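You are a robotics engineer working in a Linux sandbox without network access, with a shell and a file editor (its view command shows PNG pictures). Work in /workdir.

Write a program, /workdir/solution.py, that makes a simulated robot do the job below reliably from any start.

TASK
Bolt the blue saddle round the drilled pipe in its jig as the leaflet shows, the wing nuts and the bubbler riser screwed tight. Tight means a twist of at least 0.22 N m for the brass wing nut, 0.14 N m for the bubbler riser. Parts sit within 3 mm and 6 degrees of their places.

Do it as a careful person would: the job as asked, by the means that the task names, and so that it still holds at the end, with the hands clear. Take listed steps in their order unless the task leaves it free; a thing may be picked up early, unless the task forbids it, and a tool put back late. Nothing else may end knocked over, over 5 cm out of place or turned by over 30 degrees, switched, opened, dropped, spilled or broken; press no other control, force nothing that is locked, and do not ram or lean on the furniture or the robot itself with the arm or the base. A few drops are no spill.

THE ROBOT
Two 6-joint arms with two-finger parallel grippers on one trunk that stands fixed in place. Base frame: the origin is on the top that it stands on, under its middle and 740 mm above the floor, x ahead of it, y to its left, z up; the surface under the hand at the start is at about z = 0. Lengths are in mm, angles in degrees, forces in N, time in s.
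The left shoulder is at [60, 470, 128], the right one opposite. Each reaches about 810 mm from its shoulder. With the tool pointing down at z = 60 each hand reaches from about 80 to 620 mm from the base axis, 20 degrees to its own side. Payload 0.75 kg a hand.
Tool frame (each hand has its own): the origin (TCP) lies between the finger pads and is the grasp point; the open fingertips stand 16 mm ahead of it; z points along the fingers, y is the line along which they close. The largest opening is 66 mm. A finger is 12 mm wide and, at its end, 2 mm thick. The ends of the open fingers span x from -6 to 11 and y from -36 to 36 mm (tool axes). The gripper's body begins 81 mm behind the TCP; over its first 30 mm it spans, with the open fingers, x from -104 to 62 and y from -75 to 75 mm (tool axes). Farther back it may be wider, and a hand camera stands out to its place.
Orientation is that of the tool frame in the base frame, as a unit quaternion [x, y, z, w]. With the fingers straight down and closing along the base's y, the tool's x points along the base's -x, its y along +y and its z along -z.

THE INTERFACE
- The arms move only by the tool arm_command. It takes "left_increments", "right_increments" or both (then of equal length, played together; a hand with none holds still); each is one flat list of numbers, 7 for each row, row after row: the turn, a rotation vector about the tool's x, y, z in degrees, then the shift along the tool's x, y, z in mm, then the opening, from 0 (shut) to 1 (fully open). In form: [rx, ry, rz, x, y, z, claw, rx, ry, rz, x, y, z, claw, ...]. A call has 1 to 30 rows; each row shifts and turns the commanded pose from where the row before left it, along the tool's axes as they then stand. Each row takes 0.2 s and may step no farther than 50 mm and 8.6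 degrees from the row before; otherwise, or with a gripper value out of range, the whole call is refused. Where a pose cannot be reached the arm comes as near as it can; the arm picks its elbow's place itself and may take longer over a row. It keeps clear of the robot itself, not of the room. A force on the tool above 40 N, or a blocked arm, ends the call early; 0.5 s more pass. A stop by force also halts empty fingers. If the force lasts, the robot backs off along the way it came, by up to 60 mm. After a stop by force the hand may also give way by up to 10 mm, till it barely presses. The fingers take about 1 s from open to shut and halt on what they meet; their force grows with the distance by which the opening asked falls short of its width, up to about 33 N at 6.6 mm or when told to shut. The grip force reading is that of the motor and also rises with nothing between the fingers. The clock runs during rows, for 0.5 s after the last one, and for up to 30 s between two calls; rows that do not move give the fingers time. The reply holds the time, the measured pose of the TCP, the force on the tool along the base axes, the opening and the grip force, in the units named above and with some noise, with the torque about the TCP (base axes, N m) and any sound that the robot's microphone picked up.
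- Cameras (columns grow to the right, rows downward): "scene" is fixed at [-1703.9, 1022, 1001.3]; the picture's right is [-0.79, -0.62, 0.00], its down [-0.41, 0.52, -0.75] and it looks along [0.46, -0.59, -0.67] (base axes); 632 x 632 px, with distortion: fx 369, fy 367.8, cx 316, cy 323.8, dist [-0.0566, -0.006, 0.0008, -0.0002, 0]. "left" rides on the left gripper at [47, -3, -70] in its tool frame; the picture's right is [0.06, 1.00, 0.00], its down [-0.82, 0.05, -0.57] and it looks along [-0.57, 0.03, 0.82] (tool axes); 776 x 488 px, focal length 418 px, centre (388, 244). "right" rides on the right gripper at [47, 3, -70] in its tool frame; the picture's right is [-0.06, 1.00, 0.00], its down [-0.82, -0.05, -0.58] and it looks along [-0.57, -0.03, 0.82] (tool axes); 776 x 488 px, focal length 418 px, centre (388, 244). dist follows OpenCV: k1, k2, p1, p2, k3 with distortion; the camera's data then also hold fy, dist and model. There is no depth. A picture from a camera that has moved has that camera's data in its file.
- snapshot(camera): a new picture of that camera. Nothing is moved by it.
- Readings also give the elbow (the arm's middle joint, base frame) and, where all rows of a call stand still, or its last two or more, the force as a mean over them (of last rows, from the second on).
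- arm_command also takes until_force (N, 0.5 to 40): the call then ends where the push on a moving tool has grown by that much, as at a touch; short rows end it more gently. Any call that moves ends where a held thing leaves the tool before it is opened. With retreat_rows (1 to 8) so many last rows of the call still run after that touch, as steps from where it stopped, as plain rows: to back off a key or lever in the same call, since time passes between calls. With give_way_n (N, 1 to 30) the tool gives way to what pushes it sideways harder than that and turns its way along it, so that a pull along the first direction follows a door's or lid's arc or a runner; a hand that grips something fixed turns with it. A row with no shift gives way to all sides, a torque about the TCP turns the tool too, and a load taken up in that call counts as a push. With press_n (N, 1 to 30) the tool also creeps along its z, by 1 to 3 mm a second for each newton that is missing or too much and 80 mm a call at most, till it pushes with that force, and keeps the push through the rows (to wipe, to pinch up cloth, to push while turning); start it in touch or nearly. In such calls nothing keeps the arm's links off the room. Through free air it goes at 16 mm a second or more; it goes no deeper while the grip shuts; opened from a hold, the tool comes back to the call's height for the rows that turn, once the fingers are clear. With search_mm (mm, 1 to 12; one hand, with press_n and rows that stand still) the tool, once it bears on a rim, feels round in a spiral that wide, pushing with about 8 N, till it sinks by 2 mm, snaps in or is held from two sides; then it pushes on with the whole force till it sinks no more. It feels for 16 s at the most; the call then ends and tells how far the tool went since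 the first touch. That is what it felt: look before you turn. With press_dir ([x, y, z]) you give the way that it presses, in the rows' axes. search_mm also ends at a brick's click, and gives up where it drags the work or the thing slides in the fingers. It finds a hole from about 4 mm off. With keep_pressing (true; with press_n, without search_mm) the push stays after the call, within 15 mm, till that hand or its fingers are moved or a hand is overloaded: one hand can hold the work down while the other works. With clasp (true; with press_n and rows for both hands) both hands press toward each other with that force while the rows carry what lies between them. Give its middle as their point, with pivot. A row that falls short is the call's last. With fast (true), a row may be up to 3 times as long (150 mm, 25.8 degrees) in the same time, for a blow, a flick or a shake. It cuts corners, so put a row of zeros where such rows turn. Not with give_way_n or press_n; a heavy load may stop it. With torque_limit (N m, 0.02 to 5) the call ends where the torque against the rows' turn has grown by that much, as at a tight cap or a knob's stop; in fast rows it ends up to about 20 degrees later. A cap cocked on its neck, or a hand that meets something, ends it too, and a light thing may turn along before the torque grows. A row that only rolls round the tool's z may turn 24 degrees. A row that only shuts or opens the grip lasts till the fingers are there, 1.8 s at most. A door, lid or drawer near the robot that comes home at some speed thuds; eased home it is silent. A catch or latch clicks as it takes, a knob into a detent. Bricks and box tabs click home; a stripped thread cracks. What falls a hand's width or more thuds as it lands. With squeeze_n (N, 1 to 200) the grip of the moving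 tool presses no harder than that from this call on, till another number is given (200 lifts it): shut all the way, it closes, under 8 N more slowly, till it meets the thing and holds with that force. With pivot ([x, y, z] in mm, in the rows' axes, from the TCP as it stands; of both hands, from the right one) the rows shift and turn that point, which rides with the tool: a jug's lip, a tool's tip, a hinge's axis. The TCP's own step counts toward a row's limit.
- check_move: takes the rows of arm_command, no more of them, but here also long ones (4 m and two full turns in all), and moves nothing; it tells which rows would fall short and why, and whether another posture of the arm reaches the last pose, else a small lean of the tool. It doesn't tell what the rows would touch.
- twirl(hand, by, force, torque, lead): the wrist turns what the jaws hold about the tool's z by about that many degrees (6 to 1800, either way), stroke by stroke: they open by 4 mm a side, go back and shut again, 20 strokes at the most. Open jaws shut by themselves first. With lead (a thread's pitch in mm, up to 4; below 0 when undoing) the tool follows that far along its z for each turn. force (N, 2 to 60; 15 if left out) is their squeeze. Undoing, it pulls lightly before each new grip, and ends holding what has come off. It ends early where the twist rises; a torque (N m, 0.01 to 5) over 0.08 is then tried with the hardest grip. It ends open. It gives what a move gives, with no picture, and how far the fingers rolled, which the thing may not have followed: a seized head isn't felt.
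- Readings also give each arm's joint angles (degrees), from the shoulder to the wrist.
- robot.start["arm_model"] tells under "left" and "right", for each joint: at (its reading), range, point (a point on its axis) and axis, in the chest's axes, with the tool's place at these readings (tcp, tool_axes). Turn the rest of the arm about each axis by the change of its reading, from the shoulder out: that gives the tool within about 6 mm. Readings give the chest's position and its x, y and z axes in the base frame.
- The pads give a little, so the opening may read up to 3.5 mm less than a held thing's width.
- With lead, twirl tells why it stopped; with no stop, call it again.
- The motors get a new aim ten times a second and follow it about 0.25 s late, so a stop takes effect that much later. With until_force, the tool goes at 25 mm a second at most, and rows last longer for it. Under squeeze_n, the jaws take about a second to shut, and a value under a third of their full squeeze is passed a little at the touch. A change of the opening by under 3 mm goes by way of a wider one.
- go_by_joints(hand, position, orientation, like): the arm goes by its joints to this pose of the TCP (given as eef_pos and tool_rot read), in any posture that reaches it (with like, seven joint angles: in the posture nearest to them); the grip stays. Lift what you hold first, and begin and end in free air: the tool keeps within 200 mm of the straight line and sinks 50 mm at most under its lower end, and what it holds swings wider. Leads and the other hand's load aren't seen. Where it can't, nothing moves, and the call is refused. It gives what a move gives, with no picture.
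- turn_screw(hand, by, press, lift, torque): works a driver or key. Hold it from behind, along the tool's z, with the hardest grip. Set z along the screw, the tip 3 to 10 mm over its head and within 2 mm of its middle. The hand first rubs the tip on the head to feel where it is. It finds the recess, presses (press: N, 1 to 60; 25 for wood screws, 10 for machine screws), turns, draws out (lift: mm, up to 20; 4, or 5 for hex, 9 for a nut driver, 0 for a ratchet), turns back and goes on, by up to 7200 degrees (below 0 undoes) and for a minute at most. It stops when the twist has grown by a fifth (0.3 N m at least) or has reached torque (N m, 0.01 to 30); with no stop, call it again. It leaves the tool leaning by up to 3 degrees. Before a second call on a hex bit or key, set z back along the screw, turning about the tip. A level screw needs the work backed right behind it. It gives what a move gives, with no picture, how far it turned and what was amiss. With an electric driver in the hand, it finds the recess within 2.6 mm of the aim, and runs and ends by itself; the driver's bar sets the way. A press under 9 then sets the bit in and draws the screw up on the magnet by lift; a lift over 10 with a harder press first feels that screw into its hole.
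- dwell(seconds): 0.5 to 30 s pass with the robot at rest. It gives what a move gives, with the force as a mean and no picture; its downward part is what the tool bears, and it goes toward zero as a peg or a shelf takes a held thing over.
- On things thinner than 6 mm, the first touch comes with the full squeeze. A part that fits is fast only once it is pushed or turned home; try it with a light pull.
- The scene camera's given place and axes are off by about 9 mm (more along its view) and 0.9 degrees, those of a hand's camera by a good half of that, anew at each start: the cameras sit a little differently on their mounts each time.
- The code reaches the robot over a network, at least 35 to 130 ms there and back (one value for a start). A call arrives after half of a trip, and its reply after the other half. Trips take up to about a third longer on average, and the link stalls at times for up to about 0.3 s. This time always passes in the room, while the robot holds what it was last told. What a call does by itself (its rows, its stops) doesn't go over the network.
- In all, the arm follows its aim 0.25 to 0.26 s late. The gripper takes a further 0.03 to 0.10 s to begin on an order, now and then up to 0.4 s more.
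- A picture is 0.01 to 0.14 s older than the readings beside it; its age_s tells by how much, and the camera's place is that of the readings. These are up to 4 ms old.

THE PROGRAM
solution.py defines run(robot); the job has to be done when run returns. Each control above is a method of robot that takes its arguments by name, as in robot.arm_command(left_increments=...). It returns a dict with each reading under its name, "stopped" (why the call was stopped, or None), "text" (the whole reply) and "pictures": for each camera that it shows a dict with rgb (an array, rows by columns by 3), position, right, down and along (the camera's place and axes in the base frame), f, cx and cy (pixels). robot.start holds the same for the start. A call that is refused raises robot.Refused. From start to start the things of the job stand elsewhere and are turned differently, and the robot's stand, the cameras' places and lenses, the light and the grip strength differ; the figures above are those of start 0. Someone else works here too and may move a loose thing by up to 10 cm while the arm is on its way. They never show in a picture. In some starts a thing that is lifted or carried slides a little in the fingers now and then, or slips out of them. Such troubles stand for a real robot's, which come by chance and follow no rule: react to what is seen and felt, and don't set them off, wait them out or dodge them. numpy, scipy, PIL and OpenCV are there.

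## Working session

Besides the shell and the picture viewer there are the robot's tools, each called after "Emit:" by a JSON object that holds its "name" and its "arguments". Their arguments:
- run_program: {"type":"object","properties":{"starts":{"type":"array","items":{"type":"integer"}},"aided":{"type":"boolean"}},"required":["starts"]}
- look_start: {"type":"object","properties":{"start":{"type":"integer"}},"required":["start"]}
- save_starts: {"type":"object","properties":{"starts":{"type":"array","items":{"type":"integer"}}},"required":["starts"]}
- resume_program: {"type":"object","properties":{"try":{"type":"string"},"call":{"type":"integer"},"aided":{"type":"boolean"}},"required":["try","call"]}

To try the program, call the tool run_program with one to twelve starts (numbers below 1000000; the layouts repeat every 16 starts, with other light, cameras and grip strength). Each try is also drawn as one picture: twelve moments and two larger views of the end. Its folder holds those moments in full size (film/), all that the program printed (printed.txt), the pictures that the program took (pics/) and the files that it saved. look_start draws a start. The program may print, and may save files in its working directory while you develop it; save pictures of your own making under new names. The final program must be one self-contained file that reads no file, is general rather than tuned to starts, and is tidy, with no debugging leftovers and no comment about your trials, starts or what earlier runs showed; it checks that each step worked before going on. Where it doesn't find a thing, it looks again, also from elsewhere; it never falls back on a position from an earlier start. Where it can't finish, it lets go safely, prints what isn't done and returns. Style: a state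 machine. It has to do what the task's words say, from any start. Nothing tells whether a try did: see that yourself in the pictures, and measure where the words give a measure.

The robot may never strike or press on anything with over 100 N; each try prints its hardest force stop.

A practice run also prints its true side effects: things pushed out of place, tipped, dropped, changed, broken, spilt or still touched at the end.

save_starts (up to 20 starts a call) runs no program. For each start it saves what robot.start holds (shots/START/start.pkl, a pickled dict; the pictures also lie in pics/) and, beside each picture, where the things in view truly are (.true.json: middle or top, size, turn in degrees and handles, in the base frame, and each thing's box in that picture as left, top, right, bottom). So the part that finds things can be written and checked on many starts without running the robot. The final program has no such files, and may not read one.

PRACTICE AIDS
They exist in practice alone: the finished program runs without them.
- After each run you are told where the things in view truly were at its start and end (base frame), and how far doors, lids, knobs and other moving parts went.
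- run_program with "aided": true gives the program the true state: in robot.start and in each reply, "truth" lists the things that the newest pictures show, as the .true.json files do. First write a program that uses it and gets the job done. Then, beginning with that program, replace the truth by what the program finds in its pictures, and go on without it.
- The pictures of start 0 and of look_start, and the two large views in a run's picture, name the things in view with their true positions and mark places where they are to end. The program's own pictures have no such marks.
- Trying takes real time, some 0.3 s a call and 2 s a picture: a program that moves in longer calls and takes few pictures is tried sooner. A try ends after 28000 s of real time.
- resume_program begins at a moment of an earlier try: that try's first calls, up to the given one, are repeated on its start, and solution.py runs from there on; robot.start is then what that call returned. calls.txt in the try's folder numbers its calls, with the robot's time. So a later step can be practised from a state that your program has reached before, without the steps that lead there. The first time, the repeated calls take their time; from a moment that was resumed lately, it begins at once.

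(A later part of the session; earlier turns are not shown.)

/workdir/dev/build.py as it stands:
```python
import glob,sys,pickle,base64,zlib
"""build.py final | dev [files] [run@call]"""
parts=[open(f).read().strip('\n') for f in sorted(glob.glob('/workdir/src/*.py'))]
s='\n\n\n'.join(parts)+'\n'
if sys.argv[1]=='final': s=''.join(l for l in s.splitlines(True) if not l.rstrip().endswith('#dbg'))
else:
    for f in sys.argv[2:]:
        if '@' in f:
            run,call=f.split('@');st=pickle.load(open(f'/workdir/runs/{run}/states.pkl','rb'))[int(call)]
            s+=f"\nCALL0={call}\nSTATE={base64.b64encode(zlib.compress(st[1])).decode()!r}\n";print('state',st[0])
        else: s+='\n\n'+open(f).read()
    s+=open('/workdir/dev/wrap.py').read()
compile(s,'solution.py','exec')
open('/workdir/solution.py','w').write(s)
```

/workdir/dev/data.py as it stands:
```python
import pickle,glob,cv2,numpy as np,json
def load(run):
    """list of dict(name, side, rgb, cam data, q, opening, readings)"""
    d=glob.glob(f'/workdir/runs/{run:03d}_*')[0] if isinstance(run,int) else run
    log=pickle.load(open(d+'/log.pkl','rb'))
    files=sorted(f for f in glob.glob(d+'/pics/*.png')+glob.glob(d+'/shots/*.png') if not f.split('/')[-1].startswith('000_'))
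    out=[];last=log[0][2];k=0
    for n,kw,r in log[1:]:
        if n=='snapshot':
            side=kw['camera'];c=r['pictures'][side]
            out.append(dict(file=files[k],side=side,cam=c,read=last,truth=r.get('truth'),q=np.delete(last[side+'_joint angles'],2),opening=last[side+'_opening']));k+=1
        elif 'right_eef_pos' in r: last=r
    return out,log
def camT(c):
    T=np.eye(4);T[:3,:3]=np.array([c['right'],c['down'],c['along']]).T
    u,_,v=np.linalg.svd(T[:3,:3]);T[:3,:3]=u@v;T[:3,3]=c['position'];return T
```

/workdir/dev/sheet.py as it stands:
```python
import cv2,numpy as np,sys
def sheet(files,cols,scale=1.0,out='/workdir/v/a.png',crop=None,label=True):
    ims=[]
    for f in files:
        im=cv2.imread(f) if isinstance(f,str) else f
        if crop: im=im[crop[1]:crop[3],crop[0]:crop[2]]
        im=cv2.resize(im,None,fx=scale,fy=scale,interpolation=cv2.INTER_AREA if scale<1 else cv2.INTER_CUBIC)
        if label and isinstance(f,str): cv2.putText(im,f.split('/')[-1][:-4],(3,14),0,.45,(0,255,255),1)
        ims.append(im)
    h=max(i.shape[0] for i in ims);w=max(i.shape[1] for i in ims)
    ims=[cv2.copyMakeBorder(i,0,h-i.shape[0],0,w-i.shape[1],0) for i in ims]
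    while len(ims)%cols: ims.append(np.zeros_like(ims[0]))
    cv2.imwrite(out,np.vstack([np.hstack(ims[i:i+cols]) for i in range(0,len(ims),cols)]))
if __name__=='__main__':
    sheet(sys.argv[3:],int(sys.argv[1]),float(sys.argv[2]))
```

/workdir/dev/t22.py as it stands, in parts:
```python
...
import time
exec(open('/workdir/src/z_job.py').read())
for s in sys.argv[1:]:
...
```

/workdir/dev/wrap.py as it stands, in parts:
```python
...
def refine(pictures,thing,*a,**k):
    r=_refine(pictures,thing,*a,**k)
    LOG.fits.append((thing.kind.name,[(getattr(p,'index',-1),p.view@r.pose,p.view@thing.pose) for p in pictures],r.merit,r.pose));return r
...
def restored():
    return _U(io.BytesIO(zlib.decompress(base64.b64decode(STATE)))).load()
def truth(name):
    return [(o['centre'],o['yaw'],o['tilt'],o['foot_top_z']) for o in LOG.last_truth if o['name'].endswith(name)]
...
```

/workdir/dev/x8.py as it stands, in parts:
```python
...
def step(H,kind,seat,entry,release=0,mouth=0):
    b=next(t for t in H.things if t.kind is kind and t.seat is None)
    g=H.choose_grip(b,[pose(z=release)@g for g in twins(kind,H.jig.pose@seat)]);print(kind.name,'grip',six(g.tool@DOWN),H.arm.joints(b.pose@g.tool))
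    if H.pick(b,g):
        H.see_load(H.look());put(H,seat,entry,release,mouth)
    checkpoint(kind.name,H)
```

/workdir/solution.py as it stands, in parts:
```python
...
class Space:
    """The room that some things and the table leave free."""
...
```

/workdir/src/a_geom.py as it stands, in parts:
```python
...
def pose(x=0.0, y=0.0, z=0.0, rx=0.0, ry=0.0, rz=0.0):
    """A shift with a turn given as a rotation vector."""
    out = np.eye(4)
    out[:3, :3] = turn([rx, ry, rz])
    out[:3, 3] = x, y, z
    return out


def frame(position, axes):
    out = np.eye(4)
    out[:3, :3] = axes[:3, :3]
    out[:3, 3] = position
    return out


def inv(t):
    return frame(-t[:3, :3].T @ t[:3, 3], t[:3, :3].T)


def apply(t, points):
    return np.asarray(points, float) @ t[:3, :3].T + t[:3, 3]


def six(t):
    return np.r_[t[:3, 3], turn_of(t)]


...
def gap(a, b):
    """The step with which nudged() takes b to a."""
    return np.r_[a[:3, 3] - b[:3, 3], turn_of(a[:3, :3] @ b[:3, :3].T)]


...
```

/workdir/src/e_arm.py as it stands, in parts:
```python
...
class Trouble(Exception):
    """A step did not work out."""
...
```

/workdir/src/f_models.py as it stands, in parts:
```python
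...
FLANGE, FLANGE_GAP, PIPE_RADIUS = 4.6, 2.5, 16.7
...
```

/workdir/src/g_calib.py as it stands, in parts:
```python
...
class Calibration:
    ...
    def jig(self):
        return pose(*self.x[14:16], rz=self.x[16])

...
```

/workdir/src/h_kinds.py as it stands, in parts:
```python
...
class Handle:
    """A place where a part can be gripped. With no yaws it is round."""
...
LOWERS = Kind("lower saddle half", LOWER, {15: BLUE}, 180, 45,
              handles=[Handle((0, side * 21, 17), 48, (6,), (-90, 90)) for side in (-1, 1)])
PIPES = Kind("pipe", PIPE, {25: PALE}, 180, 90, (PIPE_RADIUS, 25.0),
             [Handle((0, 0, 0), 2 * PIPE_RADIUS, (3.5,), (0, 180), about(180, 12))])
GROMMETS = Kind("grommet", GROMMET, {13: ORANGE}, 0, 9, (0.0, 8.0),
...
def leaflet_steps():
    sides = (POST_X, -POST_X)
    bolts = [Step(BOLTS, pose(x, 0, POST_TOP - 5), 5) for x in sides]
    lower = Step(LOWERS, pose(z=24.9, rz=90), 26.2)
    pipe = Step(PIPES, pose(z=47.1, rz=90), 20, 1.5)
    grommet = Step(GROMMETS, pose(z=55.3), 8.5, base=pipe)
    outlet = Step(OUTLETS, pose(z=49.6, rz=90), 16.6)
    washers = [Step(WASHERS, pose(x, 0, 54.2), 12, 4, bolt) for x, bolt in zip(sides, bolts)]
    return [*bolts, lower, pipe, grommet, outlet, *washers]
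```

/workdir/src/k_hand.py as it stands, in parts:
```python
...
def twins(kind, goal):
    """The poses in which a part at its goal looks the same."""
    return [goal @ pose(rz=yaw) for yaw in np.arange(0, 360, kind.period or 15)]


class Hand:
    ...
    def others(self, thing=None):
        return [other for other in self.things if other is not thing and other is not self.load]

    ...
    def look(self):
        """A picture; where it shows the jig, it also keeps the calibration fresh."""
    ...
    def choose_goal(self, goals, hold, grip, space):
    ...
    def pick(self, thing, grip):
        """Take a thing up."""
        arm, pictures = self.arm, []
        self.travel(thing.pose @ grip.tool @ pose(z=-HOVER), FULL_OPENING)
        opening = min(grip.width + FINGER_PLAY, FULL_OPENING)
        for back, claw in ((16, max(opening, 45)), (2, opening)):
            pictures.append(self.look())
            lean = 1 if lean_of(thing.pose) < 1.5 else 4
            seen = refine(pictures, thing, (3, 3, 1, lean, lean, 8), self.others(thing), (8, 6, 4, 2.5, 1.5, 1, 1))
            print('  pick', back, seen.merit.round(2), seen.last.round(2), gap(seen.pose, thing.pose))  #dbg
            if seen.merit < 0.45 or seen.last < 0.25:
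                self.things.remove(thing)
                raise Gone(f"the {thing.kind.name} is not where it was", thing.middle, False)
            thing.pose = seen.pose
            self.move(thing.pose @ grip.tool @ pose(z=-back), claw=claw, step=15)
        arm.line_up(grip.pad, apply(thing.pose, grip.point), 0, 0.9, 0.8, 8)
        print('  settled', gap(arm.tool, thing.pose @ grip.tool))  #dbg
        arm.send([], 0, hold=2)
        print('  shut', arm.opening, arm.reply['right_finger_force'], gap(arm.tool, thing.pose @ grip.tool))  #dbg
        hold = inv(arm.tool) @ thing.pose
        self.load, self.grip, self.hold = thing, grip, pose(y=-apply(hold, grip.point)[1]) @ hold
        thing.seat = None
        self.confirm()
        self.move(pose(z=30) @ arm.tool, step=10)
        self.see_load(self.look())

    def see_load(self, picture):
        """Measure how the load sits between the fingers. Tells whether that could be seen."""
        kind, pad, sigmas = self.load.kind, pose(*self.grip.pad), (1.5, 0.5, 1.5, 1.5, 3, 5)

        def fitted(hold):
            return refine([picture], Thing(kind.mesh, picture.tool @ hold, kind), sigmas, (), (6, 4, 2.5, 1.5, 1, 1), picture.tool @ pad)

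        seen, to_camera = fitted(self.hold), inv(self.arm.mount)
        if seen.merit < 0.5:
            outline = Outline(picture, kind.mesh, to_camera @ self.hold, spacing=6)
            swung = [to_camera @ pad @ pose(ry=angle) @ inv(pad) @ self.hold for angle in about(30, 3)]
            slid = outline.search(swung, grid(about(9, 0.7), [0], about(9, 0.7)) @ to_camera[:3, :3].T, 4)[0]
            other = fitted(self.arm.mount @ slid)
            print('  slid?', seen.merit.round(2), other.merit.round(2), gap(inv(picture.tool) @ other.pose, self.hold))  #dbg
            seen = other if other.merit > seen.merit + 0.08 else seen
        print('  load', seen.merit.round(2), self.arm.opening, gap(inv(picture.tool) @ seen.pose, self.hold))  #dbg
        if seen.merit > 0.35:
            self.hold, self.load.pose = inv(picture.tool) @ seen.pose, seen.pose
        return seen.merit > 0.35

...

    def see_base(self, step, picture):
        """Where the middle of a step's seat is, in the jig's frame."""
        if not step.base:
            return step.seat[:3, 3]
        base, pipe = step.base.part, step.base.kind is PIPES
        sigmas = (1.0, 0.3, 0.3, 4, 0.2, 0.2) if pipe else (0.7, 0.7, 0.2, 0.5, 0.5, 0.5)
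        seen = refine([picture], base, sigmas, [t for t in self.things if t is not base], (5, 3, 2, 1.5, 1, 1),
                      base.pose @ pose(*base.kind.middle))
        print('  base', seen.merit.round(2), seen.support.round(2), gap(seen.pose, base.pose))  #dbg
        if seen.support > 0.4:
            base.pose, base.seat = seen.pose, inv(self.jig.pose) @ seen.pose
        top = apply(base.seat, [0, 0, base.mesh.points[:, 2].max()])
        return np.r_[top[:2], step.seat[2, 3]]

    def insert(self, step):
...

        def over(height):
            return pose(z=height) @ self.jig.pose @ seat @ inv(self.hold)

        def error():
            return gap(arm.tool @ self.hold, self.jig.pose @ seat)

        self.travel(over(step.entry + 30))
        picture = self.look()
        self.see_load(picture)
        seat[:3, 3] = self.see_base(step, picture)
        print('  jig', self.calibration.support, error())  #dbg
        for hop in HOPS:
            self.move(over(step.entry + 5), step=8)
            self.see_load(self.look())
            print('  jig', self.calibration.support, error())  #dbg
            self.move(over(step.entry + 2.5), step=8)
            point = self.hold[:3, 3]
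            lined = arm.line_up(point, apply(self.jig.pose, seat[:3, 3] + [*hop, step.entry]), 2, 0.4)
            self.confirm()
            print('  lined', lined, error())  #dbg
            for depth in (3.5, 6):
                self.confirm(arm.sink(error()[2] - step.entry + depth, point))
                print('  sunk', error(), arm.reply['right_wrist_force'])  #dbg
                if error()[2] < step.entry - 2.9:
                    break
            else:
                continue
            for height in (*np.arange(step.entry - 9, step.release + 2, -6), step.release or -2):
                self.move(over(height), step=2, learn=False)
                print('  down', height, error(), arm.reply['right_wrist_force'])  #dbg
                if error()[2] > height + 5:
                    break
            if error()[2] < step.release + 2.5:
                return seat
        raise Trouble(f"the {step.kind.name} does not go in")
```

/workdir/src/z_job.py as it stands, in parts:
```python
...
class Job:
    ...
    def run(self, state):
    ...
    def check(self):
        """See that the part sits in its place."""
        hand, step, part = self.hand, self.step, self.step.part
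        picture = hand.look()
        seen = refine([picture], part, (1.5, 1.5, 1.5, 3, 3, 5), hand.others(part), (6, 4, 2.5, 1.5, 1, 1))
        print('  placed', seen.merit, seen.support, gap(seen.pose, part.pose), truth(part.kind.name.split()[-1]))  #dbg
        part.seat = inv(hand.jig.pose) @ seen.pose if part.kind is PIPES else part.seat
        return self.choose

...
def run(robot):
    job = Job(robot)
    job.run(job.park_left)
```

Emit:
{"name": "run_program", "arguments": {"starts": [3,4,6,7], "aided": true}}

```text
start 3: the program ran to its end; ended at 324 s after 216 calls; force stops 0; side effects: st washer0 is still touched; picture: runs/016_start3/film.png
truly, at the start (base frame, mm): lower saddle half middle [181.0, -78.0, 10.0], turned -146.0 degrees; drilled pipe middle [430.0, -212.0, 25.0], turned -90.0 degrees; saddle outlet middle [471.0, -483.0, 22.0], turned 173.0 degrees; saddle bolt middle [380.0, -56.0, 15.0], turned -34.0 degrees; brass wing nut middle [425.0, -370.0, 12.0], turned -131.0 degrees; brass wing nut middle [326.0, -433.0, 12.0], turned -179.0 degrees; bubbler riser middle [154.0, -176.0, 44.0], turned 144.0 degrees; torn diaphragm middle [440.0, 330.0, 16.0], turned -90.0 degrees; green valve bonnet middle [350.0, 650.0, 29.0], turned -90.0 degrees; valve leaflet middle [629.0, 460.0, 133.0], turned -90.0 degrees; tray middle [380.0, 225.0, 12.0], turned -90.0 degrees; test gauge middle [245.0, -600.0, 44.0], turned -90.0 degrees; pipe rest middle [429.0, -212.0, 11.0], turned -90.0 degrees; pump parts board middle [160.0, -600.0, 10.0], turned -90.0 degrees; washer board middle [364.0, 71.0, 8.0], turned -98.0 degrees
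truly, at the end (base frame, mm): drilled pipe middle [301.0, -189.0, 48.0], turned -90.0 degrees; orange grommet middle [300.0, -189.0, 67.0], turned 118.0 degrees; saddle outlet middle [301.0, -190.0, 72.0], turned -90.0 degrees; saddle bolt middle [340.0, -190.0, 51.0], turned -30.0 degrees; saddle washer middle [340.0, -190.0, 99.0], turned -3.0 degrees; bubbler riser middle [154.0, -176.0, 44.0], turned 144.0 degrees; pipe rest middle [429.0, -212.0, 11.0], turned -90.0 degrees; torn diaphragm middle [440.0, 330.0, 16.0], turned -90.0 degrees; green valve bonnet middle [350.0, 650.0, 29.0], turned -90.0 degrees; valve leaflet middle [629.0, 460.0, 133.0], turned -90.0 degrees; saddle leaflet middle [595.0, -53.0, 133.0], turned -83.0 degrees; washer board middle [364.0, 71.0, 8.0], turned -98.0 degrees; tray middle [380.0, 225.0, 12.0], turned -90.0 degrees; test gauge middle [245.0, -600.0, 44.0], turned -90.0 degrees
AttributeError: 'float' object has no attribute 'round'

 cpu 66

start 4: the program ran to its end; ended at 218 s after 144 calls; force stops 0; side effects: none; picture: runs/016_start4/film.png
truly, at the start (base frame, mm): lower saddle half middle [152.0, -136.0, 10.0], turned -28.0 degrees; drilled pipe middle [420.0, -174.0, 25.0], turned -91.0 degrees; saddle outlet middle [509.0, -514.0, 22.0], turned -5.0 degrees; saddle bolt middle [357.0, -440.0, 15.0], turned -18.0 degrees; bubbler riser middle [360.0, -493.0, 44.0], turned -151.0 degrees; torn diaphragm middle [440.0, 330.0, 16.0], turned -90.0 degrees; green valve bonnet middle [350.0, 650.0, 29.0], turned -90.0 degrees; valve leaflet middle [629.0, 460.0, 133.0], turned -90.0 degrees; test gauge middle [245.0, -600.0, 44.0], turned -90.0 degrees; tray middle [380.0, 225.0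, 12.0], turned -90.0 degrees; pump parts board middle [160.0, -600.0, 10.0], turned -90.0 degrees; washer board middle [352.0, 119.0, 8.0], turned -87.0 degrees; pump leaflet middle [459.0, -835.0, 133.0], turned -90.0 degrees
truly, at the end (base frame, mm): lower saddle half middle [141.0, -65.0, 10.0], turned -165.0 degrees; drilled pipe middle [420.0, -174.0, 25.0], turned -91.0 degrees; orange grommet middle [161.0, 105.0, 11.0], turned -115.0 degrees; saddle outlet middle [509.0, -514.0, 22.0], turned -5.0 degrees; saddle bolt middle [260.0, -190.0, 51.0], turned 30.0 degrees; saddle washer middle [297.0, 116.0, 17.0], turned -87.0 degrees; saddle bolt middle [340.0, -190.0, 51.0], turned 90.0 degrees; brass wing nut middle [190.0, -471.0, 12.0], turned 137.0 degrees; brass wing nut middle [207.0, -238.0, 12.0], turned 165.0 degrees; bubbler riser middle [360.0, -493.0, 44.0], turned -151.0 degrees; torn diaphragm middle [440.0, 330.0, 16.0], turned -90.0 degrees; green valve bonnet middle [350.0, 650.0, 29.0], turned -90.0 degrees; valve leaflet middle [629.0, 460.0, 133.0], turned -90.0 degrees; tray middle [380.0, 225.0, 12.0], turned -90.0 degrees; new diaphragm middle [270.0, 245.0, 16.0], turned -90.0 degrees; washer board middle [352.0, 119.0, 8.0], turned -87.0 degrees
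>> give_up lower saddle half 218.4
Not done: lower saddle half, pipe, grommet, saddle outlet, washer, washer - no grip
 cpu 44

start 6: the program ran to its end; ended at 182 s after 131 calls; force stops 0; side effects: st pipe is still touched; picture: runs/016_start6/film.png
truly, at the start (base frame, mm): lower saddle half middle [188.0, 27.0, 10.0], turned -164.0 degrees; drilled pipe middle [406.0, -179.0, 25.0], turned -99.0 degrees; saddle outlet middle [449.0, -410.0, 22.0], turned -152.0 degrees; bubbler riser middle [211.0, -418.0, 44.0], turned -61.0 degrees; valve leaflet middle [629.0, 460.0, 133.0], turned -90.0 degrees; torn diaphragm middle [440.0, 330.0, 16.0], turned -90.0 degrees; green valve bonnet middle [350.0, 650.0, 29.0], turned -90.0 degrees; pipe rest middle [405.0, -179.0, 11.0], turned -99.0 degrees; test gauge middle [245.0, -600.0, 44.0], turned -90.0 degrees; tray middle [380.0, 225.0, 12.0], turned -90.0 degrees; saddle leaflet middle [624.0, -267.0, 133.0], turned -91.0 degrees; pump parts board middle [160.0, -600.0, 10.0], turned -90.0 degrees
truly, at the end (base frame, mm): lower saddle half middle [301.0, -189.0, 36.0], turned 90.0 degrees; drilled pipe middle [404.0, -178.0, 53.0], turned -99.0 degrees; saddle outlet middle [449.0, -410.0, 22.0], turned -152.0 degrees; saddle bolt middle [340.0, -190.0, 51.0], turned -150.0 degrees; bubbler riser middle [211.0, -418.0, 44.0], turned -61.0 degrees; pipe rest middle [405.0, -178.0, 11.0], turned -99.0 degrees; saddle leaflet middle [624.0, -267.0, 133.0], turned -91.0 degrees; washer board middle [421.0, 68.0, 8.0], turned -111.0 degrees; valve leaflet middle [629.0, 460.0, 133.0], turned -90.0 degrees; torn diaphragm middle [440.0, 330.0, 16.0], turned -90.0 degrees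; green valve bonnet middle [350.0, 650.0, 29.0], turned -90.0 degrees; tray middle [380.0, 225.0, 12.0], turned -90.0 degrees
>> give_up pipe 181.7
Not done: pipe, grommet, saddle outlet, washer, washer - the pipe can't be fitted as it is held
 cpu 36

start 7: the program ran to its end; ended at 195 s after 129 calls; force stops 0; side effects: st pipe is still touched; picture: runs/016_start7/film.png
truly, at the start (base frame, mm): lower saddle half middle [87.0, -248.0, 10.0], turned 23.0 degrees; drilled pipe middle [393.0, -198.0, 25.0], turned -91.0 degrees; saddle outlet middle [204.0, -435.0, 22.0], turned -122.0 degrees; saddle bolt middle [326.0, -80.0, 15.0], turned -86.0 degrees; brass wing nut middle [307.0, -425.0, 12.0], turned 136.0 degrees; brass wing nut middle [264.0, -598.0, 12.0], turned 64.0 degrees; bubbler riser middle [323.0, -316.0, 44.0], turned 13.0 degrees; valve leaflet middle [579.0, 410.0, 133.0], turned -90.0 degrees; green valve bonnet middle [300.0, 600.0, 29.0], turned -90.0 degrees; torn diaphragm middle [390.0, 280.0, 16.0], turned -90.0 degrees; test gauge middle [195.0, -650.0, 44.0], turned -90.0 degrees; saddle leaflet middle [568.0, -362.0, 133.0], turned -88.0 degrees; pipe rest middle [392.0, -198.0, 11.0], turned -91.0 degrees; tray middle [330.0, 175.0, 12.0], turned -90.0 degrees; pump parts board middle [110.0, -650.0, 10.0], turned -90.0 degrees; new diaphragm middle [220.0, 195.0, 16.0], turned -90.0 degrees
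truly, at the end (base frame, mm): lower saddle half middle [251.0, -239.0, 36.0], turned -90.0 degrees; drilled pipe middle [392.0, -199.0, 53.0], turned -91.0 degrees; saddle outlet middle [204.0, -435.0, 22.0], turned -122.0 degrees; saddle washer middle [261.0, -17.0, 17.0], turned -55.0 degrees; bubbler riser middle [323.0, -316.0, 44.0], turned 13.0 degrees; pipe rest middle [392.0, -198.0, 11.0], turned -91.0 degrees; saddle leaflet middle [568.0, -362.0, 133.0], turned -88.0 degrees; washer board middle [306.0, 15.0, 8.0], turned -55.0 degrees; valve leaflet middle [579.0, 410.0, 133.0], turned -90.0 degrees; green valve bonnet middle [300.0, 600.0, 29.0], turned -90.0 degrees; torn diaphragm middle [390.0, 280.0, 16.0], turned -90.0 degrees; tray middle [330.0, 175.0, 12.0], turned -90.0 degrees; new diaphragm middle [220.0, 195.0, 16.0], turned -90.0 degrees
>> give_up pipe 194.5
Not done: pipe, grommet, saddle outlet, washer, washer - the pipe can't be fitted as it is held
 cpu 46
```

```bash
cd /workdir; cat > dev/o.sh <<'E'
#!/bin/bash
# o.sh run [from-pattern] [lines]
f=/workdir/runs/$1/out.txt
sed 's/array//g;s/np.float64//g;s/np.int64//g;s/ \+/ /g;s/\[ /[/g;s/\(\.[0-9][0-9]\)[0-9]\+/\1/g' $f | awk -v p="$2" 'p==""||$0~p{on=1} on' | head -${3:-400} | cut -c1-${W:-170}
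E
chmod +x dev/o.sh; dev/o.sh 016_start3 '== choose bolt' | grep -v '^ jig\|^>> c\|^ settled'
```

```text
== choose bolt @ call 42 shot 20
>> fetch bolt 65.7
 grip bolt 0.0 (([0., 0., 24.]), ([2.5, 0. , 9. ]), ((345), (0), (0)))
 pick 16 0.76 0.8 [-0.21 -0.01 0.1 0.15 -0.28 5.84]
 pick 2 0.71 0.76 [0. -0.05 1.04 0.08 -0.04 1.34]
 shut 6.7 26.0 [-0.02 0.24 -0.36 -0.42 0.27 0.26]
 load 0.61 6.7 [-0.27 -0. 0.29 0.03 -0.11 -0.11]
>> fit bolt 99.3
 load 0.63 6.7 [-0.25 -0.06 0.7 0.01 0.17 0.11]
 load 0.58 6.7 [0.01 0.06 0.18 -0.14 0.27 -0.14]
 lined True [0.27 -0.05 6.77 -0.72 0.45 0.01]
 sunk [-0.06 -0.08 2.55 -0.97 0.71 0.02] [-1.3, -1.0, 0.2]
 sunk [-0.31 -0. -0.56 -1.21 0.98 0.11] [-2.0, -2.9, 3.7]
 down -2 [-0.41 0.93 -0.69 0.12 -0.21 0.12] [2.7, 3.0, 1.5]
 placed 0.53 0.53 [0.12 0.41 -0.09 -0.05 -0.57 -0.46] [([340.0, -189.0, 51.0], -30.0, 0, [35.0, 66.0])]
== choose bolt @ call 75 shot 26
>> fetch bolt 123.5
 grip bolt 0.0 (([0., 0., 24.]), ([2.5, 0. , 9. ]), ((60), (0), (0)))
 pick 16 0.65 0.68 [-0.42 -0.98 0.64 -0.01 0.11 5.44]
 pick 2 0.65 0.66 [0.11 -0.13 0.32 0.09 -0.07 0.35]
 shut 6.4 26.5 [-0.2 -1.28 -1.53 -0.88 0.23 0.07]
 slid? 0.42 0.53 [-1.85 -0.03 2.57 -0.16 0.21 0.93]
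 load 0.53 6.4 [-1.85 -0.03 2.57 -0.16 0.21 0.93]
>> fit bolt 134.2
 load 0.64 6.4 [0.55 -0.06 -1.17 0.12 -0.06 0.39]
 load 0.52 6.4 [0.05 -0.08 0.27 0.25 0.18 -0.57]
 lined True [0.47 0.2 7.63 -0.31 0.31 0.19]
 sunk [-0.18 -0.13 3.17 -0.76 0.58 0.16] [-1.2, -0.6, 2.6]
 sunk [-0.5 0.09 -1.16 -1.15 1. 0.13] [-0.9, 0.6, 2.9]
 down -2 [0.14 0.48 -1.28 0.12 -0.11 -0.11] [0.9, 3.2, 2.2]
 placed 0.54 0.54 [0.54 -0.23 -0.34 -0.05 -0.57 0.27] [([260.0, -190.0, 51.0], -89.0, 0, [35.0, 66.0])]
== choose lower saddle half @ call 102 shot 32
>> fetch lower saddle half 156.7
 grip lower saddle half 0.0 (([0., 21., 17.]), ([2.5, 0. , 10. ]), ((90), (0), (0)))
 pick 16 0.82 0.83 [0.73 -0.54 1.09 0.3 -0.69 -0.4 ]
 pick 2 0.74 0.69 [0.07 -0.12 -0.07 -0.23 -0.01 0.13]
 shut 47.5 25.9 [-0.23 -0.72 -0.4 -0.42 0.1 0.11]
 load 0.69 47.5 [-1.64 0. 0.12 -0.09 0.08 -0.06]
>> fit lower saddle half 167.1
 load 0.79 47.5 [-0.11 0.04 0.2 -0.09 0.05 -0.02]
 load 0.78 47.5 [-0.11 0.01 -0.01 0.01 -0.14 0.01]
 lined True [0.43 0.13 28.82 -0.13 -0.08 -0.05]
 sunk [1.86 0.1 23.31 -0.6 0.13 0.03] [-0.2, -0.3, 0.8]
 sunk [1.16 -0.07 19.46 -0.96 0.58 -0.11] [-0.8, -0.3, -0.1]
 down 17.2 [0.5 -0.72 16.58 -0.3 -0.02 -0.19] [2.9, 3.9, -0.3]
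 down 11.2 [0.25 -0.26 10.58 -0.09 -0.05 -0.16] [-0.4, 1.2, 0.9]
 down 5.19 [0.13 -0.5 4.6 -0.12 0.03 -0.11] [0.4, 0.6, 0.3]
 down -2 [0.27 -0.03 0.44 -0.03 -0.1 -0.28] [-0.4, -0.9, 9.8]
 placed 0.82 0.82 [-0.01 -0.35 0.1 -0.31 0.34 -0.24] [([300.0, -190.0, 36.0], 90.0, 0, [26.0, 46.0])]
== choose pipe @ call 128 shot 38
>> fetch pipe 191.2
 grip pipe 2.2 (([0., 0., 0.]), ([2.5, 0. , 12.5]), ((0), (0), (0)))
 pick 16 0.95 0.96 [0.24 -0.08 0.6 -0.36 -0.29 0.01]
 pick 2 0.92 0.9 [0.12 0.05 -0.03 0.01 0.05 0.02]
 shut 32.7 25.6 [-0.57 -0.98 -0.89 -0.41 0.08 -0.1 ]
 load 0.87 32.7 [-1.2 -0.06 0.63 0.12 -0.49 -0.05]
>> fit pipe 204.1
 load 0.87 32.7 [0.04 -0.01 0.04 0.11 0.25 0. ]
 load 0.88 32.7 [-0.05 0. -0.03 -0.04 -0.19 -0. ]
 lined True [0.08 0.49 22.27 -0.06 -0.19 0.18]
 sunk [0.31 0.34 16.41 -0.56 0.28 0.15] [-0.5, -0.8, 0.0]
 down 11.0 [-0.17 -0.13 10.62 -0.18 0. 0.13] [0.4, 0.2, 1.4]
 down 5.0 [-0.2 0.04 4.49 -0.29 0.05 0.14] [1.0, 0.8, 1.2]
 down 1.5 [-0.7 1.43 2.48 0.19 0.04 0.1 ] [-0.2, 0.0, 2.4]
 placed 0.95 0.95 [1.07 0.81 0.31 -0.16 0.13 -0.1 ] [([301.0, -189.0, 48.0], -90.0, 0, [31.0, 65.0])]
== choose grommet @ call 152 shot 44
>> fetch grommet 222.3
 grip grommet 0.0 (([0. , 0. , 17.5]), ([2.5, 0. , 11.5]), ((90), (0), (0)))
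 pick 16 0.74 0.76 [0.22 1.26 -0.49 0.87 -0.15 0.84]
 pick 2 0.74 0.74 [-0.04 0.27 -0.37 0.5 0.03 -2. ]
 shut 12.7 26.1 [0.25 0.51 0.81 0.06 0.22 0.18]
 slid? 0.47 0.5 [-1.09 -0.09 0.39 0.09 -0.28 -0.71]
 load 0.47 12.7 [-1.1 -0.08 0.16 0.1 -0.63 -0.38]
>> fit grommet 234.8
 load 0.63 12.7 [0.05 -0.15 1.07 0.52 1.43 1.19]
 base 0.93 0.93 [-0.05 -0.04 -0.1 0.05 -0.01 -0.01]
 load 0.64 12.7 [-0.21 -0.1 0.26 0.38 -0.22 -0.18]
 lined True [0.3 0.47 10.35 -0.11 0.08 -0. ]
 sunk [0.22 0.02 6.98 -0.62 0.36 -0.01] [-0.9, -0.5, 2.1]
 sunk [-0.71 -0.84 1.31 -1.37 0.92 -0.13] [0.0, -1.0, 0.1]
 down -2 [0.43 0.31 -0.2 0.05 -0.15 0.21] [2.1, 3.0, 1.2]
 placed 0.76 0.76 [-0.6 0.08 0.11 0.22 4.79 -0.68] [([302.0, -189.0, 67.0], 114.0, 6, [55.0, 79.0])]
== choose saddle outlet @ call 177 shot 50
>> fetch saddle outlet 252.2
 grip saddle outlet 0.0 (([0., 0., 37.]), ([2.5, 0. , 8. ]), ((180), (0), (0)))
 pick 16 0.65 0.65 [-0.31 0.07 1.11 -0.04 -0.04 0. ]
 pick 2 0.57 0.57 [-0.07 -0.06 -0.48 -0.04 -0.15 0.05]
 shut 28.2 26.0 [0.22 -0.63 0.38 -0.18 0.26 0.14]
 load 0.58 28.2 [-0.59 0.03 -0.46 -0.07 -0.05 -0.1 ]
>> fit saddle outlet 264.6
 load 0.71 28.2 [0.03 0.01 0.1 -0.07 0.15 0.14]
 load 0.7 28.2 [0.02 -0.02 0.03 0.02 0.08 -0.02]
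 lined True [0.16 -0.06 18.5 -0.34 0.11 0.14]
 sunk [-0.82 -1.11 11.84 -1.25 0.82 0.19] [-2.6, -1.8, -0.6]
 down 7.60 [-0.32 0.46 7.52 -0.06 0.06 0.07] [2.6, 4.2, 0.4]
 down -2 [0.01 0.67 -0.49 0.24 -0.14 0.03] [0.2, 0.5, 6.0]
 placed 0.67 0.67 [0.57 -0.05 -0.62 -0.03 -0.34 0.14] [([301.0, -190.0, 72.0], -90.0, 0, [49.0, 94.0])]
== choose washer @ call 203 shot 56
>> fetch washer 285.8
 grip washer 4.9 (([0. , 0. , 0.9]), ([2.5, 0. , 12.5]), ((270), (12), (0)))
 pick 16 0.89 0.93 [-0.38 -0.74 0.64 -0.04 0.03 -1.48]
 pick 2 0.89 0.9 [-0.06 -0.01 0.25 0.05 0.08 0.34]
 shut 18.1 25.7 [-0.54 0.43 0.32 -0.35 0.13 0.42]
 load 0.63 18.1 [-0.8 -0.06 1.38 0.34 -0.05 1.64]
>> fit washer 317.7
 load 0.63 18.1 [-0.67 -0.01 0.6 0.15 0.03 0.47]
Traceback (most recent call last):
 File "solution.py", line 1668, in run
 try: _body(robot)
 ~~~~~^^^^^^^
 File "solution.py", line 1619, in run
 job.run(job.park_left)
 ~~~~~~~^^^^^^^^^^^^^^^
 File "solution.py", line 1477, in run
 state = state()
 File "solution.py", line 1585, in fit
 part.seat = hand.insert(step)
 ~~~~~~~~~~~^^^^^^
 File "solution.py", line 1425, in insert
 seat[:3, 3] = self.see_base(step, picture)
 ~~~~~~~~~~~~~^^^^^^^^^^^^^^^
 File "solution.py", line 1401, in see_base
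 print(' base', seen.merit.round(2), seen.support.round(2), gap(seen.pose, base.pose)) #dbg
 ^^^^^^^^^^^^^^^^
AttributeError: 'float' object has no attribute 'round'
CRASH see_base
 print(' base', seen.merit.round(2), seen.support.round(2), gap(seen.pose, base.pose)) #dbg
 ^^^^^^^^^^^^^^^^
AttributeError: 'float' object has no attribute 'round'
```

```bash
cd /workdir; dev/o.sh 016_start4 '== choose lower' ; dev/o.sh 016_start6 '== choose pipe'; dev/o.sh 016_start7 '== choose pipe'; grep -h 'TROUBLE\|!' runs/016_start[67]/out.txt; for s in 3 4 6 7; do dev/o.sh 016_start$s '' 20 | grep found | grep -v '0\.[6-9][0-9]*))\]$'; done; cd dev; python3 - <<'E'
from lib import *
V,L=load('/workdir/runs/016_start3')
sheet([V[i]['file'] for i in (-1,-2,-5,-6)],2,.6)
E
```

```text
== choose lower saddle half @ call 110 shot 32
>> fetch lower saddle half 170.9
 grip lower saddle half 0.0 (([0., -21., 17.]), ([2.5, 0. , 10. ]), ((-90), (0), (0)))
 pick 16 0.92 0.93 [-0.18 -0.27 -0.04 -0.04 -0.34 -0.2 ]
 pick 2 0.86 0.83 [0.15 0.07 0.18 -0.26 -0.23 -0.04]
 settled [0.69 0.74 0.78 0.3 0.09 -0.24]
 shut 47.3 20.6 [0.4 -0.27 0.9 0.08 0.23 -0.14]
 load 0.83 47.3 [0.81 0.01 0.13 -0.55 0.06 -0.47]
>> fit lower saddle half 184.2
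 ! 123 stopped in row 9 (right hand): the held thing left the tool; the commanded pose is now the measured one ["right joints allow a turn about the tool's z of: [150.0, 
TROUBLE the lower saddle half is not in the hand
>> recover lower saddle half 187.3
>> choose lower saddle half 190.9
== choose lower saddle half @ call 126 shot 35
>> fetch lower saddle half 190.9
>> find lower saddle half 190.9
 found lower saddle half [(([140.43, -67.28, 19.34, -178.4 , -21.96, 0.54]), (0.84))]
>> fetch lower saddle half 203.7
 grip lower saddle half inf None
TROUBLE no grip
>> recover lower saddle half 203.7
>> choose lower saddle half 208.6
== choose lower saddle half @ call 135 shot 38
>> fetch lower saddle half 208.6
 grip lower saddle half inf None
TROUBLE no grip
>> recover lower saddle half 208.6
>> choose lower saddle half 212.0
== choose lower saddle half @ call 138 shot 38
>> fetch lower saddle half 212.0
 grip lower saddle half inf None
TROUBLE no grip
>> recover lower saddle half 212.0
>> choose lower saddle half 215.4
== choose lower saddle half @ call 141 shot 38
>> fetch lower saddle half 215.4
 grip lower saddle half inf None
TROUBLE no grip
>> recover lower saddle half 215.4
>> choose lower saddle half 218.4
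== choose lower saddle half @ call 144 shot 38
>> fetch lower saddle half 218.4
 grip lower saddle half inf None
TROUBLE no grip
>> give_up lower saddle half 218.4
Not done: lower saddle half, pipe, grommet, saddle outlet, washer, washer - no grip
== choose pipe @ call 120 shot 38
>> fetch pipe 166.7
 grip pipe 2.5 (([0., 0., 0.]), ([2.5, 0. , 12.5]), ((0), (0), (0)))
 pick 16 0.95 0.96 [-0.17 -0.29 0.06 0.03 1.45 0.26]
 pick 2 0.91 0.92 [0.27 0.04 -0.36 0.01 -0.31 0.03]
 settled [0.21 -0.5 -0.65 -0.38 0.06 0.41]
 shut 32.5 30.1 [-0.25 -0.18 -0.63 -0.46 -0.01 0.48]
 load 0.91 32.5 [-0.25 0.11 -0.04 -0.42 -0.07 -0.14]
>> fit pipe 181.7
TROUBLE the pipe can't be fitted as it is held
>> recover pipe 181.7
>> give_up pipe 181.7
Not done: pipe, grommet, saddle outlet, washer, washer - the pipe can't be fitted as it is held
== choose pipe @ call 119 shot 38
>> fetch pipe 179.9
 grip pipe 2.2 (([0., 0., 0.]), ([2.5, 0. , 12.5]), ((0), (0), (0)))
 pick 16 0.92 0.93 [0.45 -0.08 0.24 -0.5 -0.39 -0.05]
 pick 2 0.92 0.92 [0.03 0.08 -0.16 0.19 0.01 -0.01]
 settled [0.07 0.36 -0.6 -0.08 0.34 0.16]
 shut 32.7 20.4 [-0.53 -0.43 -1.77 -0.24 0.5 0.16]
 load 0.87 32.7 [0.41 -0.01 0.03 -0.07 -0.37 0.03]
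>> fit pipe 194.5
TROUBLE the pipe can't be fitted as it is held
>> recover pipe 194.5
>> give_up pipe 194.5
Not done: pipe, grommet, saddle outlet, washer, washer - the pipe can't be fitted as it is held
TROUBLE the pipe can't be fitted as it is held
TROUBLE the pipe can't be fitted as it is held
 found bolt [(([375.02, -45.49, -0.86, 0.01, 0.01, 50.47]), (0.59)), (([155.79, 45.43, -1.43, 0.04, 0.03, 17.37]), (0.56))]
 found washer [(([301.56, 88.29, 14.44, -0. , -0.01, -0.24]), (0.72)), (([355.86, 80.51, 15.46, 0.07, -0.01, 0.81]), (0.48))]
 found pipe rest []
 found bolt [(([352.96, -444.36, -0.74, 0.01, -0.07, 19.13]), (0.68)), (([375.43, 18.63, -1.46, 0.06, 0.04, 5.24]), (0.58))]
 found pipe rest []
 found pipe rest []
 found washer [(([287.89, 23.36, 14.5 , 0.04, -0.02, 0.96]), (0.78)), (([242.83, -9.33, 14.84, 0.06, -0.02, 0.52]), (0.5))]
 found pipe rest []
```

View /workdir/v/a.png

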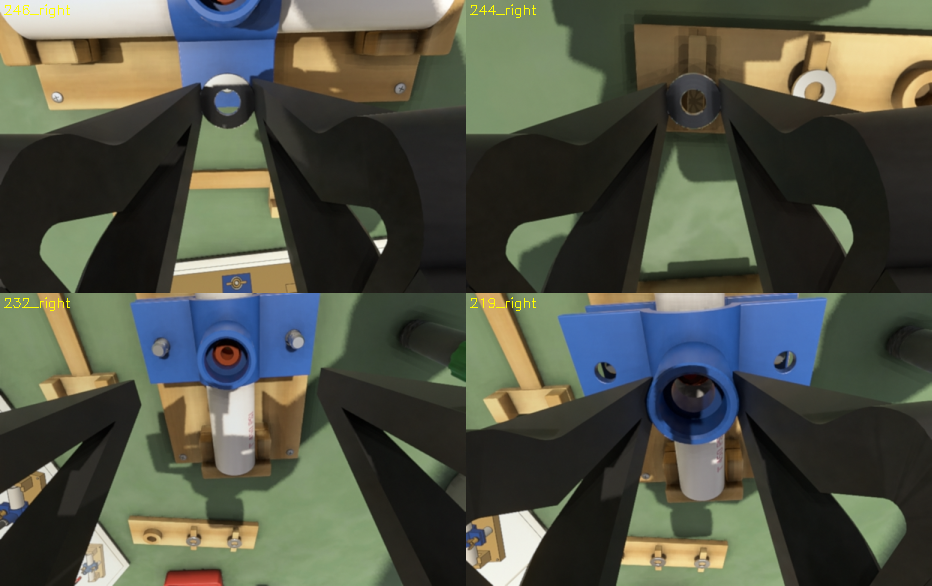

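```bash
cd /workdir/dev; python3 - <<'E'
from lib import *
V,L=load('/workdir/runs/016_start4')
for i in range(118,127):
    n,k,r=L[i]
    if 'right_eef_pos' in r: print(i,len(k.get('right_increments',[]))//7,r['time_s'],r['right_eef_pos'],r['right_opening'],r['right_finger_force'],[(o['centre'],o['tilt']) for o in r.get('truth',[]) if 'lower' in o['name']])
print(L[123][2]['text']);print(np.reshape(L[123][1]['right_increments'],(-1,7))[:10])
sheet([V[i]['file'] for i in (-5,-4,-3,-2)],2,.55)
E
```

```text
118 2 180.3 [159.1, -113.2, 27.5] 60.1 0.1 [([152.0, -136.0, 10.0], 0)]
119 2 181.3 [159.3, -113.1, 28.8] 60.1 0.1 [([152.0, -136.0, 10.0], 0)]
120 2 183.0 [159.0, -114.1, 28.9] 47.3 20.6 [([152.0, -136.0, 10.0], 0)]
121 3 184.2 [158.9, -113.4, 59.1] 47.3 20.4 [([152.0, -136.0, 40.0], 0)]
123 18 187.3 [206.5, -126.5, 129.9] 0.2 14.7 [([141.0, -65.0, 10.0], 180)]
124 1 188.7 [206.0, -125.5, 129.4] 8.0 0.1 [([141.0, -65.0, 10.0], 180)]
125 4 190.1 [205.8, -124.7, 186.3] 8.0 0.1 [([141.0, -65.0, 10.0], 180)]
126 0 190.9 [205.7, -124.9, 186.7] 8.0 0.1 [([141.0, -65.0, 10.0], 180)]
time_s: 187.3
left_eef_pos: [394.3, 469.8, 201.6]
left_tool_rot: [0.002, 1.0, 0.003, -0.01]
left_wrist_force: [-0.4, 0.0, -1.3]
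left_wrist_torque: [0.02, -0.02, -0.02]
left_opening: 66.0
left_finger_force: 0.0
left_joint angles: [0.2, -3.7, 0.0, 99.4, -0.3, 85.6, -0.1]
left_elbow: [98.5, 468.7, 428.9]
right_eef_pos: [206.5, -126.5, 129.9]
right_tool_rot: [-0.378, 0.926, 0.017, -0.005]
right_wrist_force: [0.0, 2.1, 0.4]
right_wrist_torque: [-0.07, -0.01, -0.05]
right_opening: 0.2
right_finger_force: 14.7
right_joint angles: [65.9, 4.9, 0.0, 103.1, 1.9, 71.2, 20.9]
right_elbow: [96.1, -390.0, 421.7]
right joints allow a turn about the tool's z of: [150.0, -190.0]
chest position: [0.1, -0.1, 128.0]
chest axes: [[1.0, 0.0, 0.0], [0.0, 1.0, 0.0], [0.0, 0.0, 1.0]]
stopped in row 9 (right hand): the held thing left the tool; the commanded pose is now the measured one
[[ -0.06   0.05  -0.12  -0.6    1.1  -23.9    0.  ]
 [ -0.06   0.02  -0.13  -0.2    1.   -23.6    0.  ]
 [ -0.05   0.01  -0.14  -0.2    0.9  -23.6    0.  ]
 [  0.23   0.47   4.65  -3.6  -13.6    3.7    0.  ]
 [  0.22   0.48   4.66  -4.8  -13.2    3.8    0.  ]
 [  0.07  -0.04   4.44  -4.3  -12.2   -0.4    0.  ]
 [  0.07  -0.04   4.43  -5.2  -11.9   -0.4    0.  ]
 [  0.02  -0.14   4.44  -5.7  -11.8   -0.4    0.  ]
 [  0.02  -0.13   4.44  -6.6  -11.2   -0.4    0.  ]
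 [  0.06  -0.05   4.44  -6.4  -11.4   -0.4    0.  ]]
```

View /workdir/v/a.png

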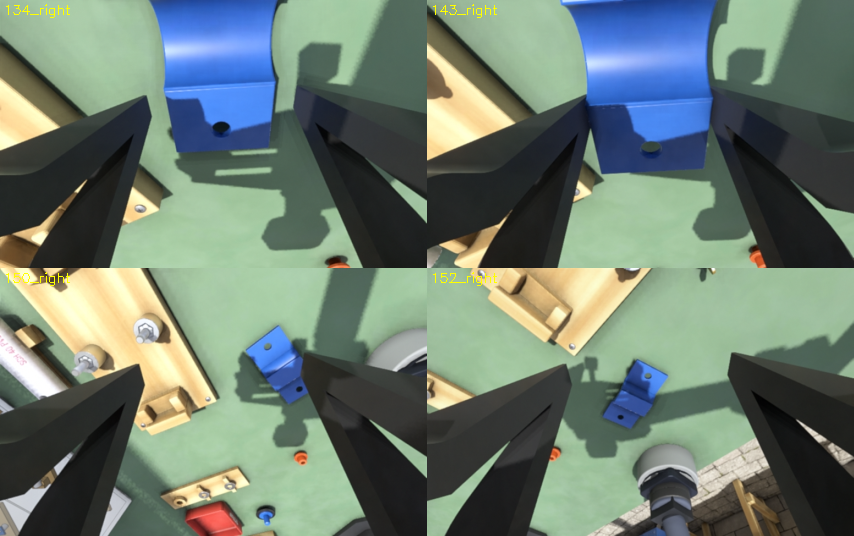

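```bash
cd /workdir
python3 - <<'E'
s=open('src/k_hand.py').read()
a=s.index('    def see_base(');b=s.index("        def over(height):")
s=s[:a]+'''    def see_seated(self, part, picture):
        """Measure anew how a fitted part sits."""
        sigmas = (1.0, 0.3, 0.3, 4, 0.2, 0.2) if part.kind is PIPES else (0.7, 0.7, 0.2, 0.5, 0.5, 0.5)
        seen = refine([picture], part, sigmas, [t for t in self.things if t is not part], (5, 3, 2, 1.5, 1, 1),
                      part.pose @ pose(*part.kind.middle))
        print('  seated', part.kind.name, round(seen.support, 2), gap(seen.pose, part.pose), six(inv(self.jig.pose) @ seen.pose))  #dbg
        if seen.support > 0.4:
            part.pose, part.seat = seen.pose, inv(self.jig.pose) @ seen.pose

    def choose_seat(self, step):
        """The seat in the jig's frame, turned as suits the load, and the height at which the fingers must let go."""
        space, seat = Space(self.others()), step.seat.copy()
        if step.base:
            base = step.base.part
            seat[:2, 3] = apply(base.seat, [0, 0, base.mesh.points[:, 2].max()])[:2]
        for release in step.release + np.arange(4):
            goal = self.choose_goal(twins(step.kind, self.jig.pose @ pose(z=release) @ seat), self.hold, self.grip, space)[1]
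            if goal is not None:
                return pose(z=-release) @ inv(self.jig.pose) @ goal, release
        raise Trouble(f"the {step.kind.name} can't be fitted as it is held")

    def insert(self, step):
        """Bring the load over its seat and feel it in. Gives the seat as the part is turned, in the jig's frame."""
        arm = self.arm
        seat, release = self.choose_seat(step)

'''+s[b:]
s=s.replace('''        picture = self.look()
        self.see_load(picture)
        seat[:3, 3] = self.see_base(step, picture)
''','''        self.see_load(self.look())
''').replace("step.release + 2, -6), step.release or -2)","release + 2, -6), release or -2)").replace("step.release + 2.5","release + 2.5")
s=s.replace("seen.merit.round(2)","round(seen.merit, 2)").replace("other.merit.round(2)","round(other.merit, 2)")
open('src/k_hand.py','w').write(s)
s=open('src/z_job.py').read()
s=s.replace('''        part.seat = inv(hand.jig.pose) @ seen.pose if part.kind is PIPES else part.seat
''','''        for base in {later.base.part for later in self.steps if later.base and later.base.part and not later.part}:
            hand.see_seated(base, picture)
''')
open('src/z_job.py','w').write(s)
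s=open('src/h_kinds.py').read()
s=s.replace("handles=[Handle((0, side * 21, 17), 48, (6,), (-90, 90)) for side in (-1, 1)])","handles=[Handle((0, 0, 3.5), 48, (2,), (-90, 90))] + [Handle((0, y, 17), 48, (6,), (-90, 90), cost=4) for y in (-21, 21)])")
s=s.replace("2 * PIPE_RADIUS, (3.5,)","2 * PIPE_RADIUS, (3,)").replace("rz=90), 20, 1.5)","rz=90), 20, 2)")
open('src/h_kinds.py','w').write(s)
E
cat > dev/x10.py <<'E'
def body(robot):
    J=restored();H=J.hand;p=H.look()
    for n in ('bolt','half','pipe','grommet','outlet'): print(n,truth(n))
    for s in J.steps[:2]: H.see_seated(s.part,p)
    J.run(J.choose)
E
python3 dev/build.py dev dev/x10.py 016_start3@203
```

```text
state choose washer
```

Emit:
{"name": "resume_program", "arguments": {"try": "016_start3", "call": 203, "aided": true}}

```text
start 3: the program ran to its end; ended at 438 s after 91 calls; force stops 0; side effects: none; picture: runs/017_start3/film.png
truly, at the start (base frame, mm): lower saddle half middle [181.0, -78.0, 10.0], turned -146.0 degrees; drilled pipe middle [430.0, -212.0, 25.0], turned -90.0 degrees; saddle outlet middle [471.0, -483.0, 22.0], turned 173.0 degrees; saddle bolt middle [380.0, -56.0, 15.0], turned -34.0 degrees; brass wing nut middle [425.0, -370.0, 12.0], turned -131.0 degrees; brass wing nut middle [326.0, -433.0, 12.0], turned -179.0 degrees; bubbler riser middle [154.0, -176.0, 44.0], turned 144.0 degrees; torn diaphragm middle [440.0, 330.0, 16.0], turned -90.0 degrees; green valve bonnet middle [350.0, 650.0, 29.0], turned -90.0 degrees; valve leaflet middle [629.0, 460.0, 133.0], turned -90.0 degrees; tray middle [380.0, 225.0, 12.0], turned -90.0 degrees; test gauge middle [245.0, -600.0, 44.0], turned -90.0 degrees; pipe rest middle [429.0,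 -212.0, 11.0], turned -90.0 degrees; pump parts board middle [160.0, -600.0, 10.0], turned -90.0 degrees; washer board middle [364.0, 71.0, 8.0], turned -98.0 degrees
truly, at the end (base frame, mm): drilled pipe middle [300.0, -190.0, 48.0], turned -90.0 degrees; saddle outlet middle [299.0, -190.0, 72.0], turned -90.0 degrees; bubbler riser middle [154.0, -176.0, 44.0], turned 144.0 degrees; torn diaphragm middle [440.0, 330.0, 16.0], turned -90.0 degrees; green valve bonnet middle [350.0, 650.0, 29.0], turned -90.0 degrees; valve leaflet middle [629.0, 460.0, 133.0], turned -90.0 degrees; pipe rest middle [429.0, -212.0, 11.0], turned -90.0 degrees; tray middle [380.0, 225.0, 12.0], turned -90.0 degrees; new diaphragm middle [270.0, 245.0, 16.0], turned -90.0 degrees; washer board middle [364.0, 71.0, 8.0], turned -98.0 degrees; saddle leaflet middle [595.0, -53.0, 133.0], turned -83.0 degrees; test gauge middle [245.0, -600.0, 44.0], turned -90.0 degrees; pump parts board middle [160.0, -600.0, 10.0], turned -90.0 degrees
== choose  @ call 293 shot 17
>> finish None 436.1
 cpu 48
```

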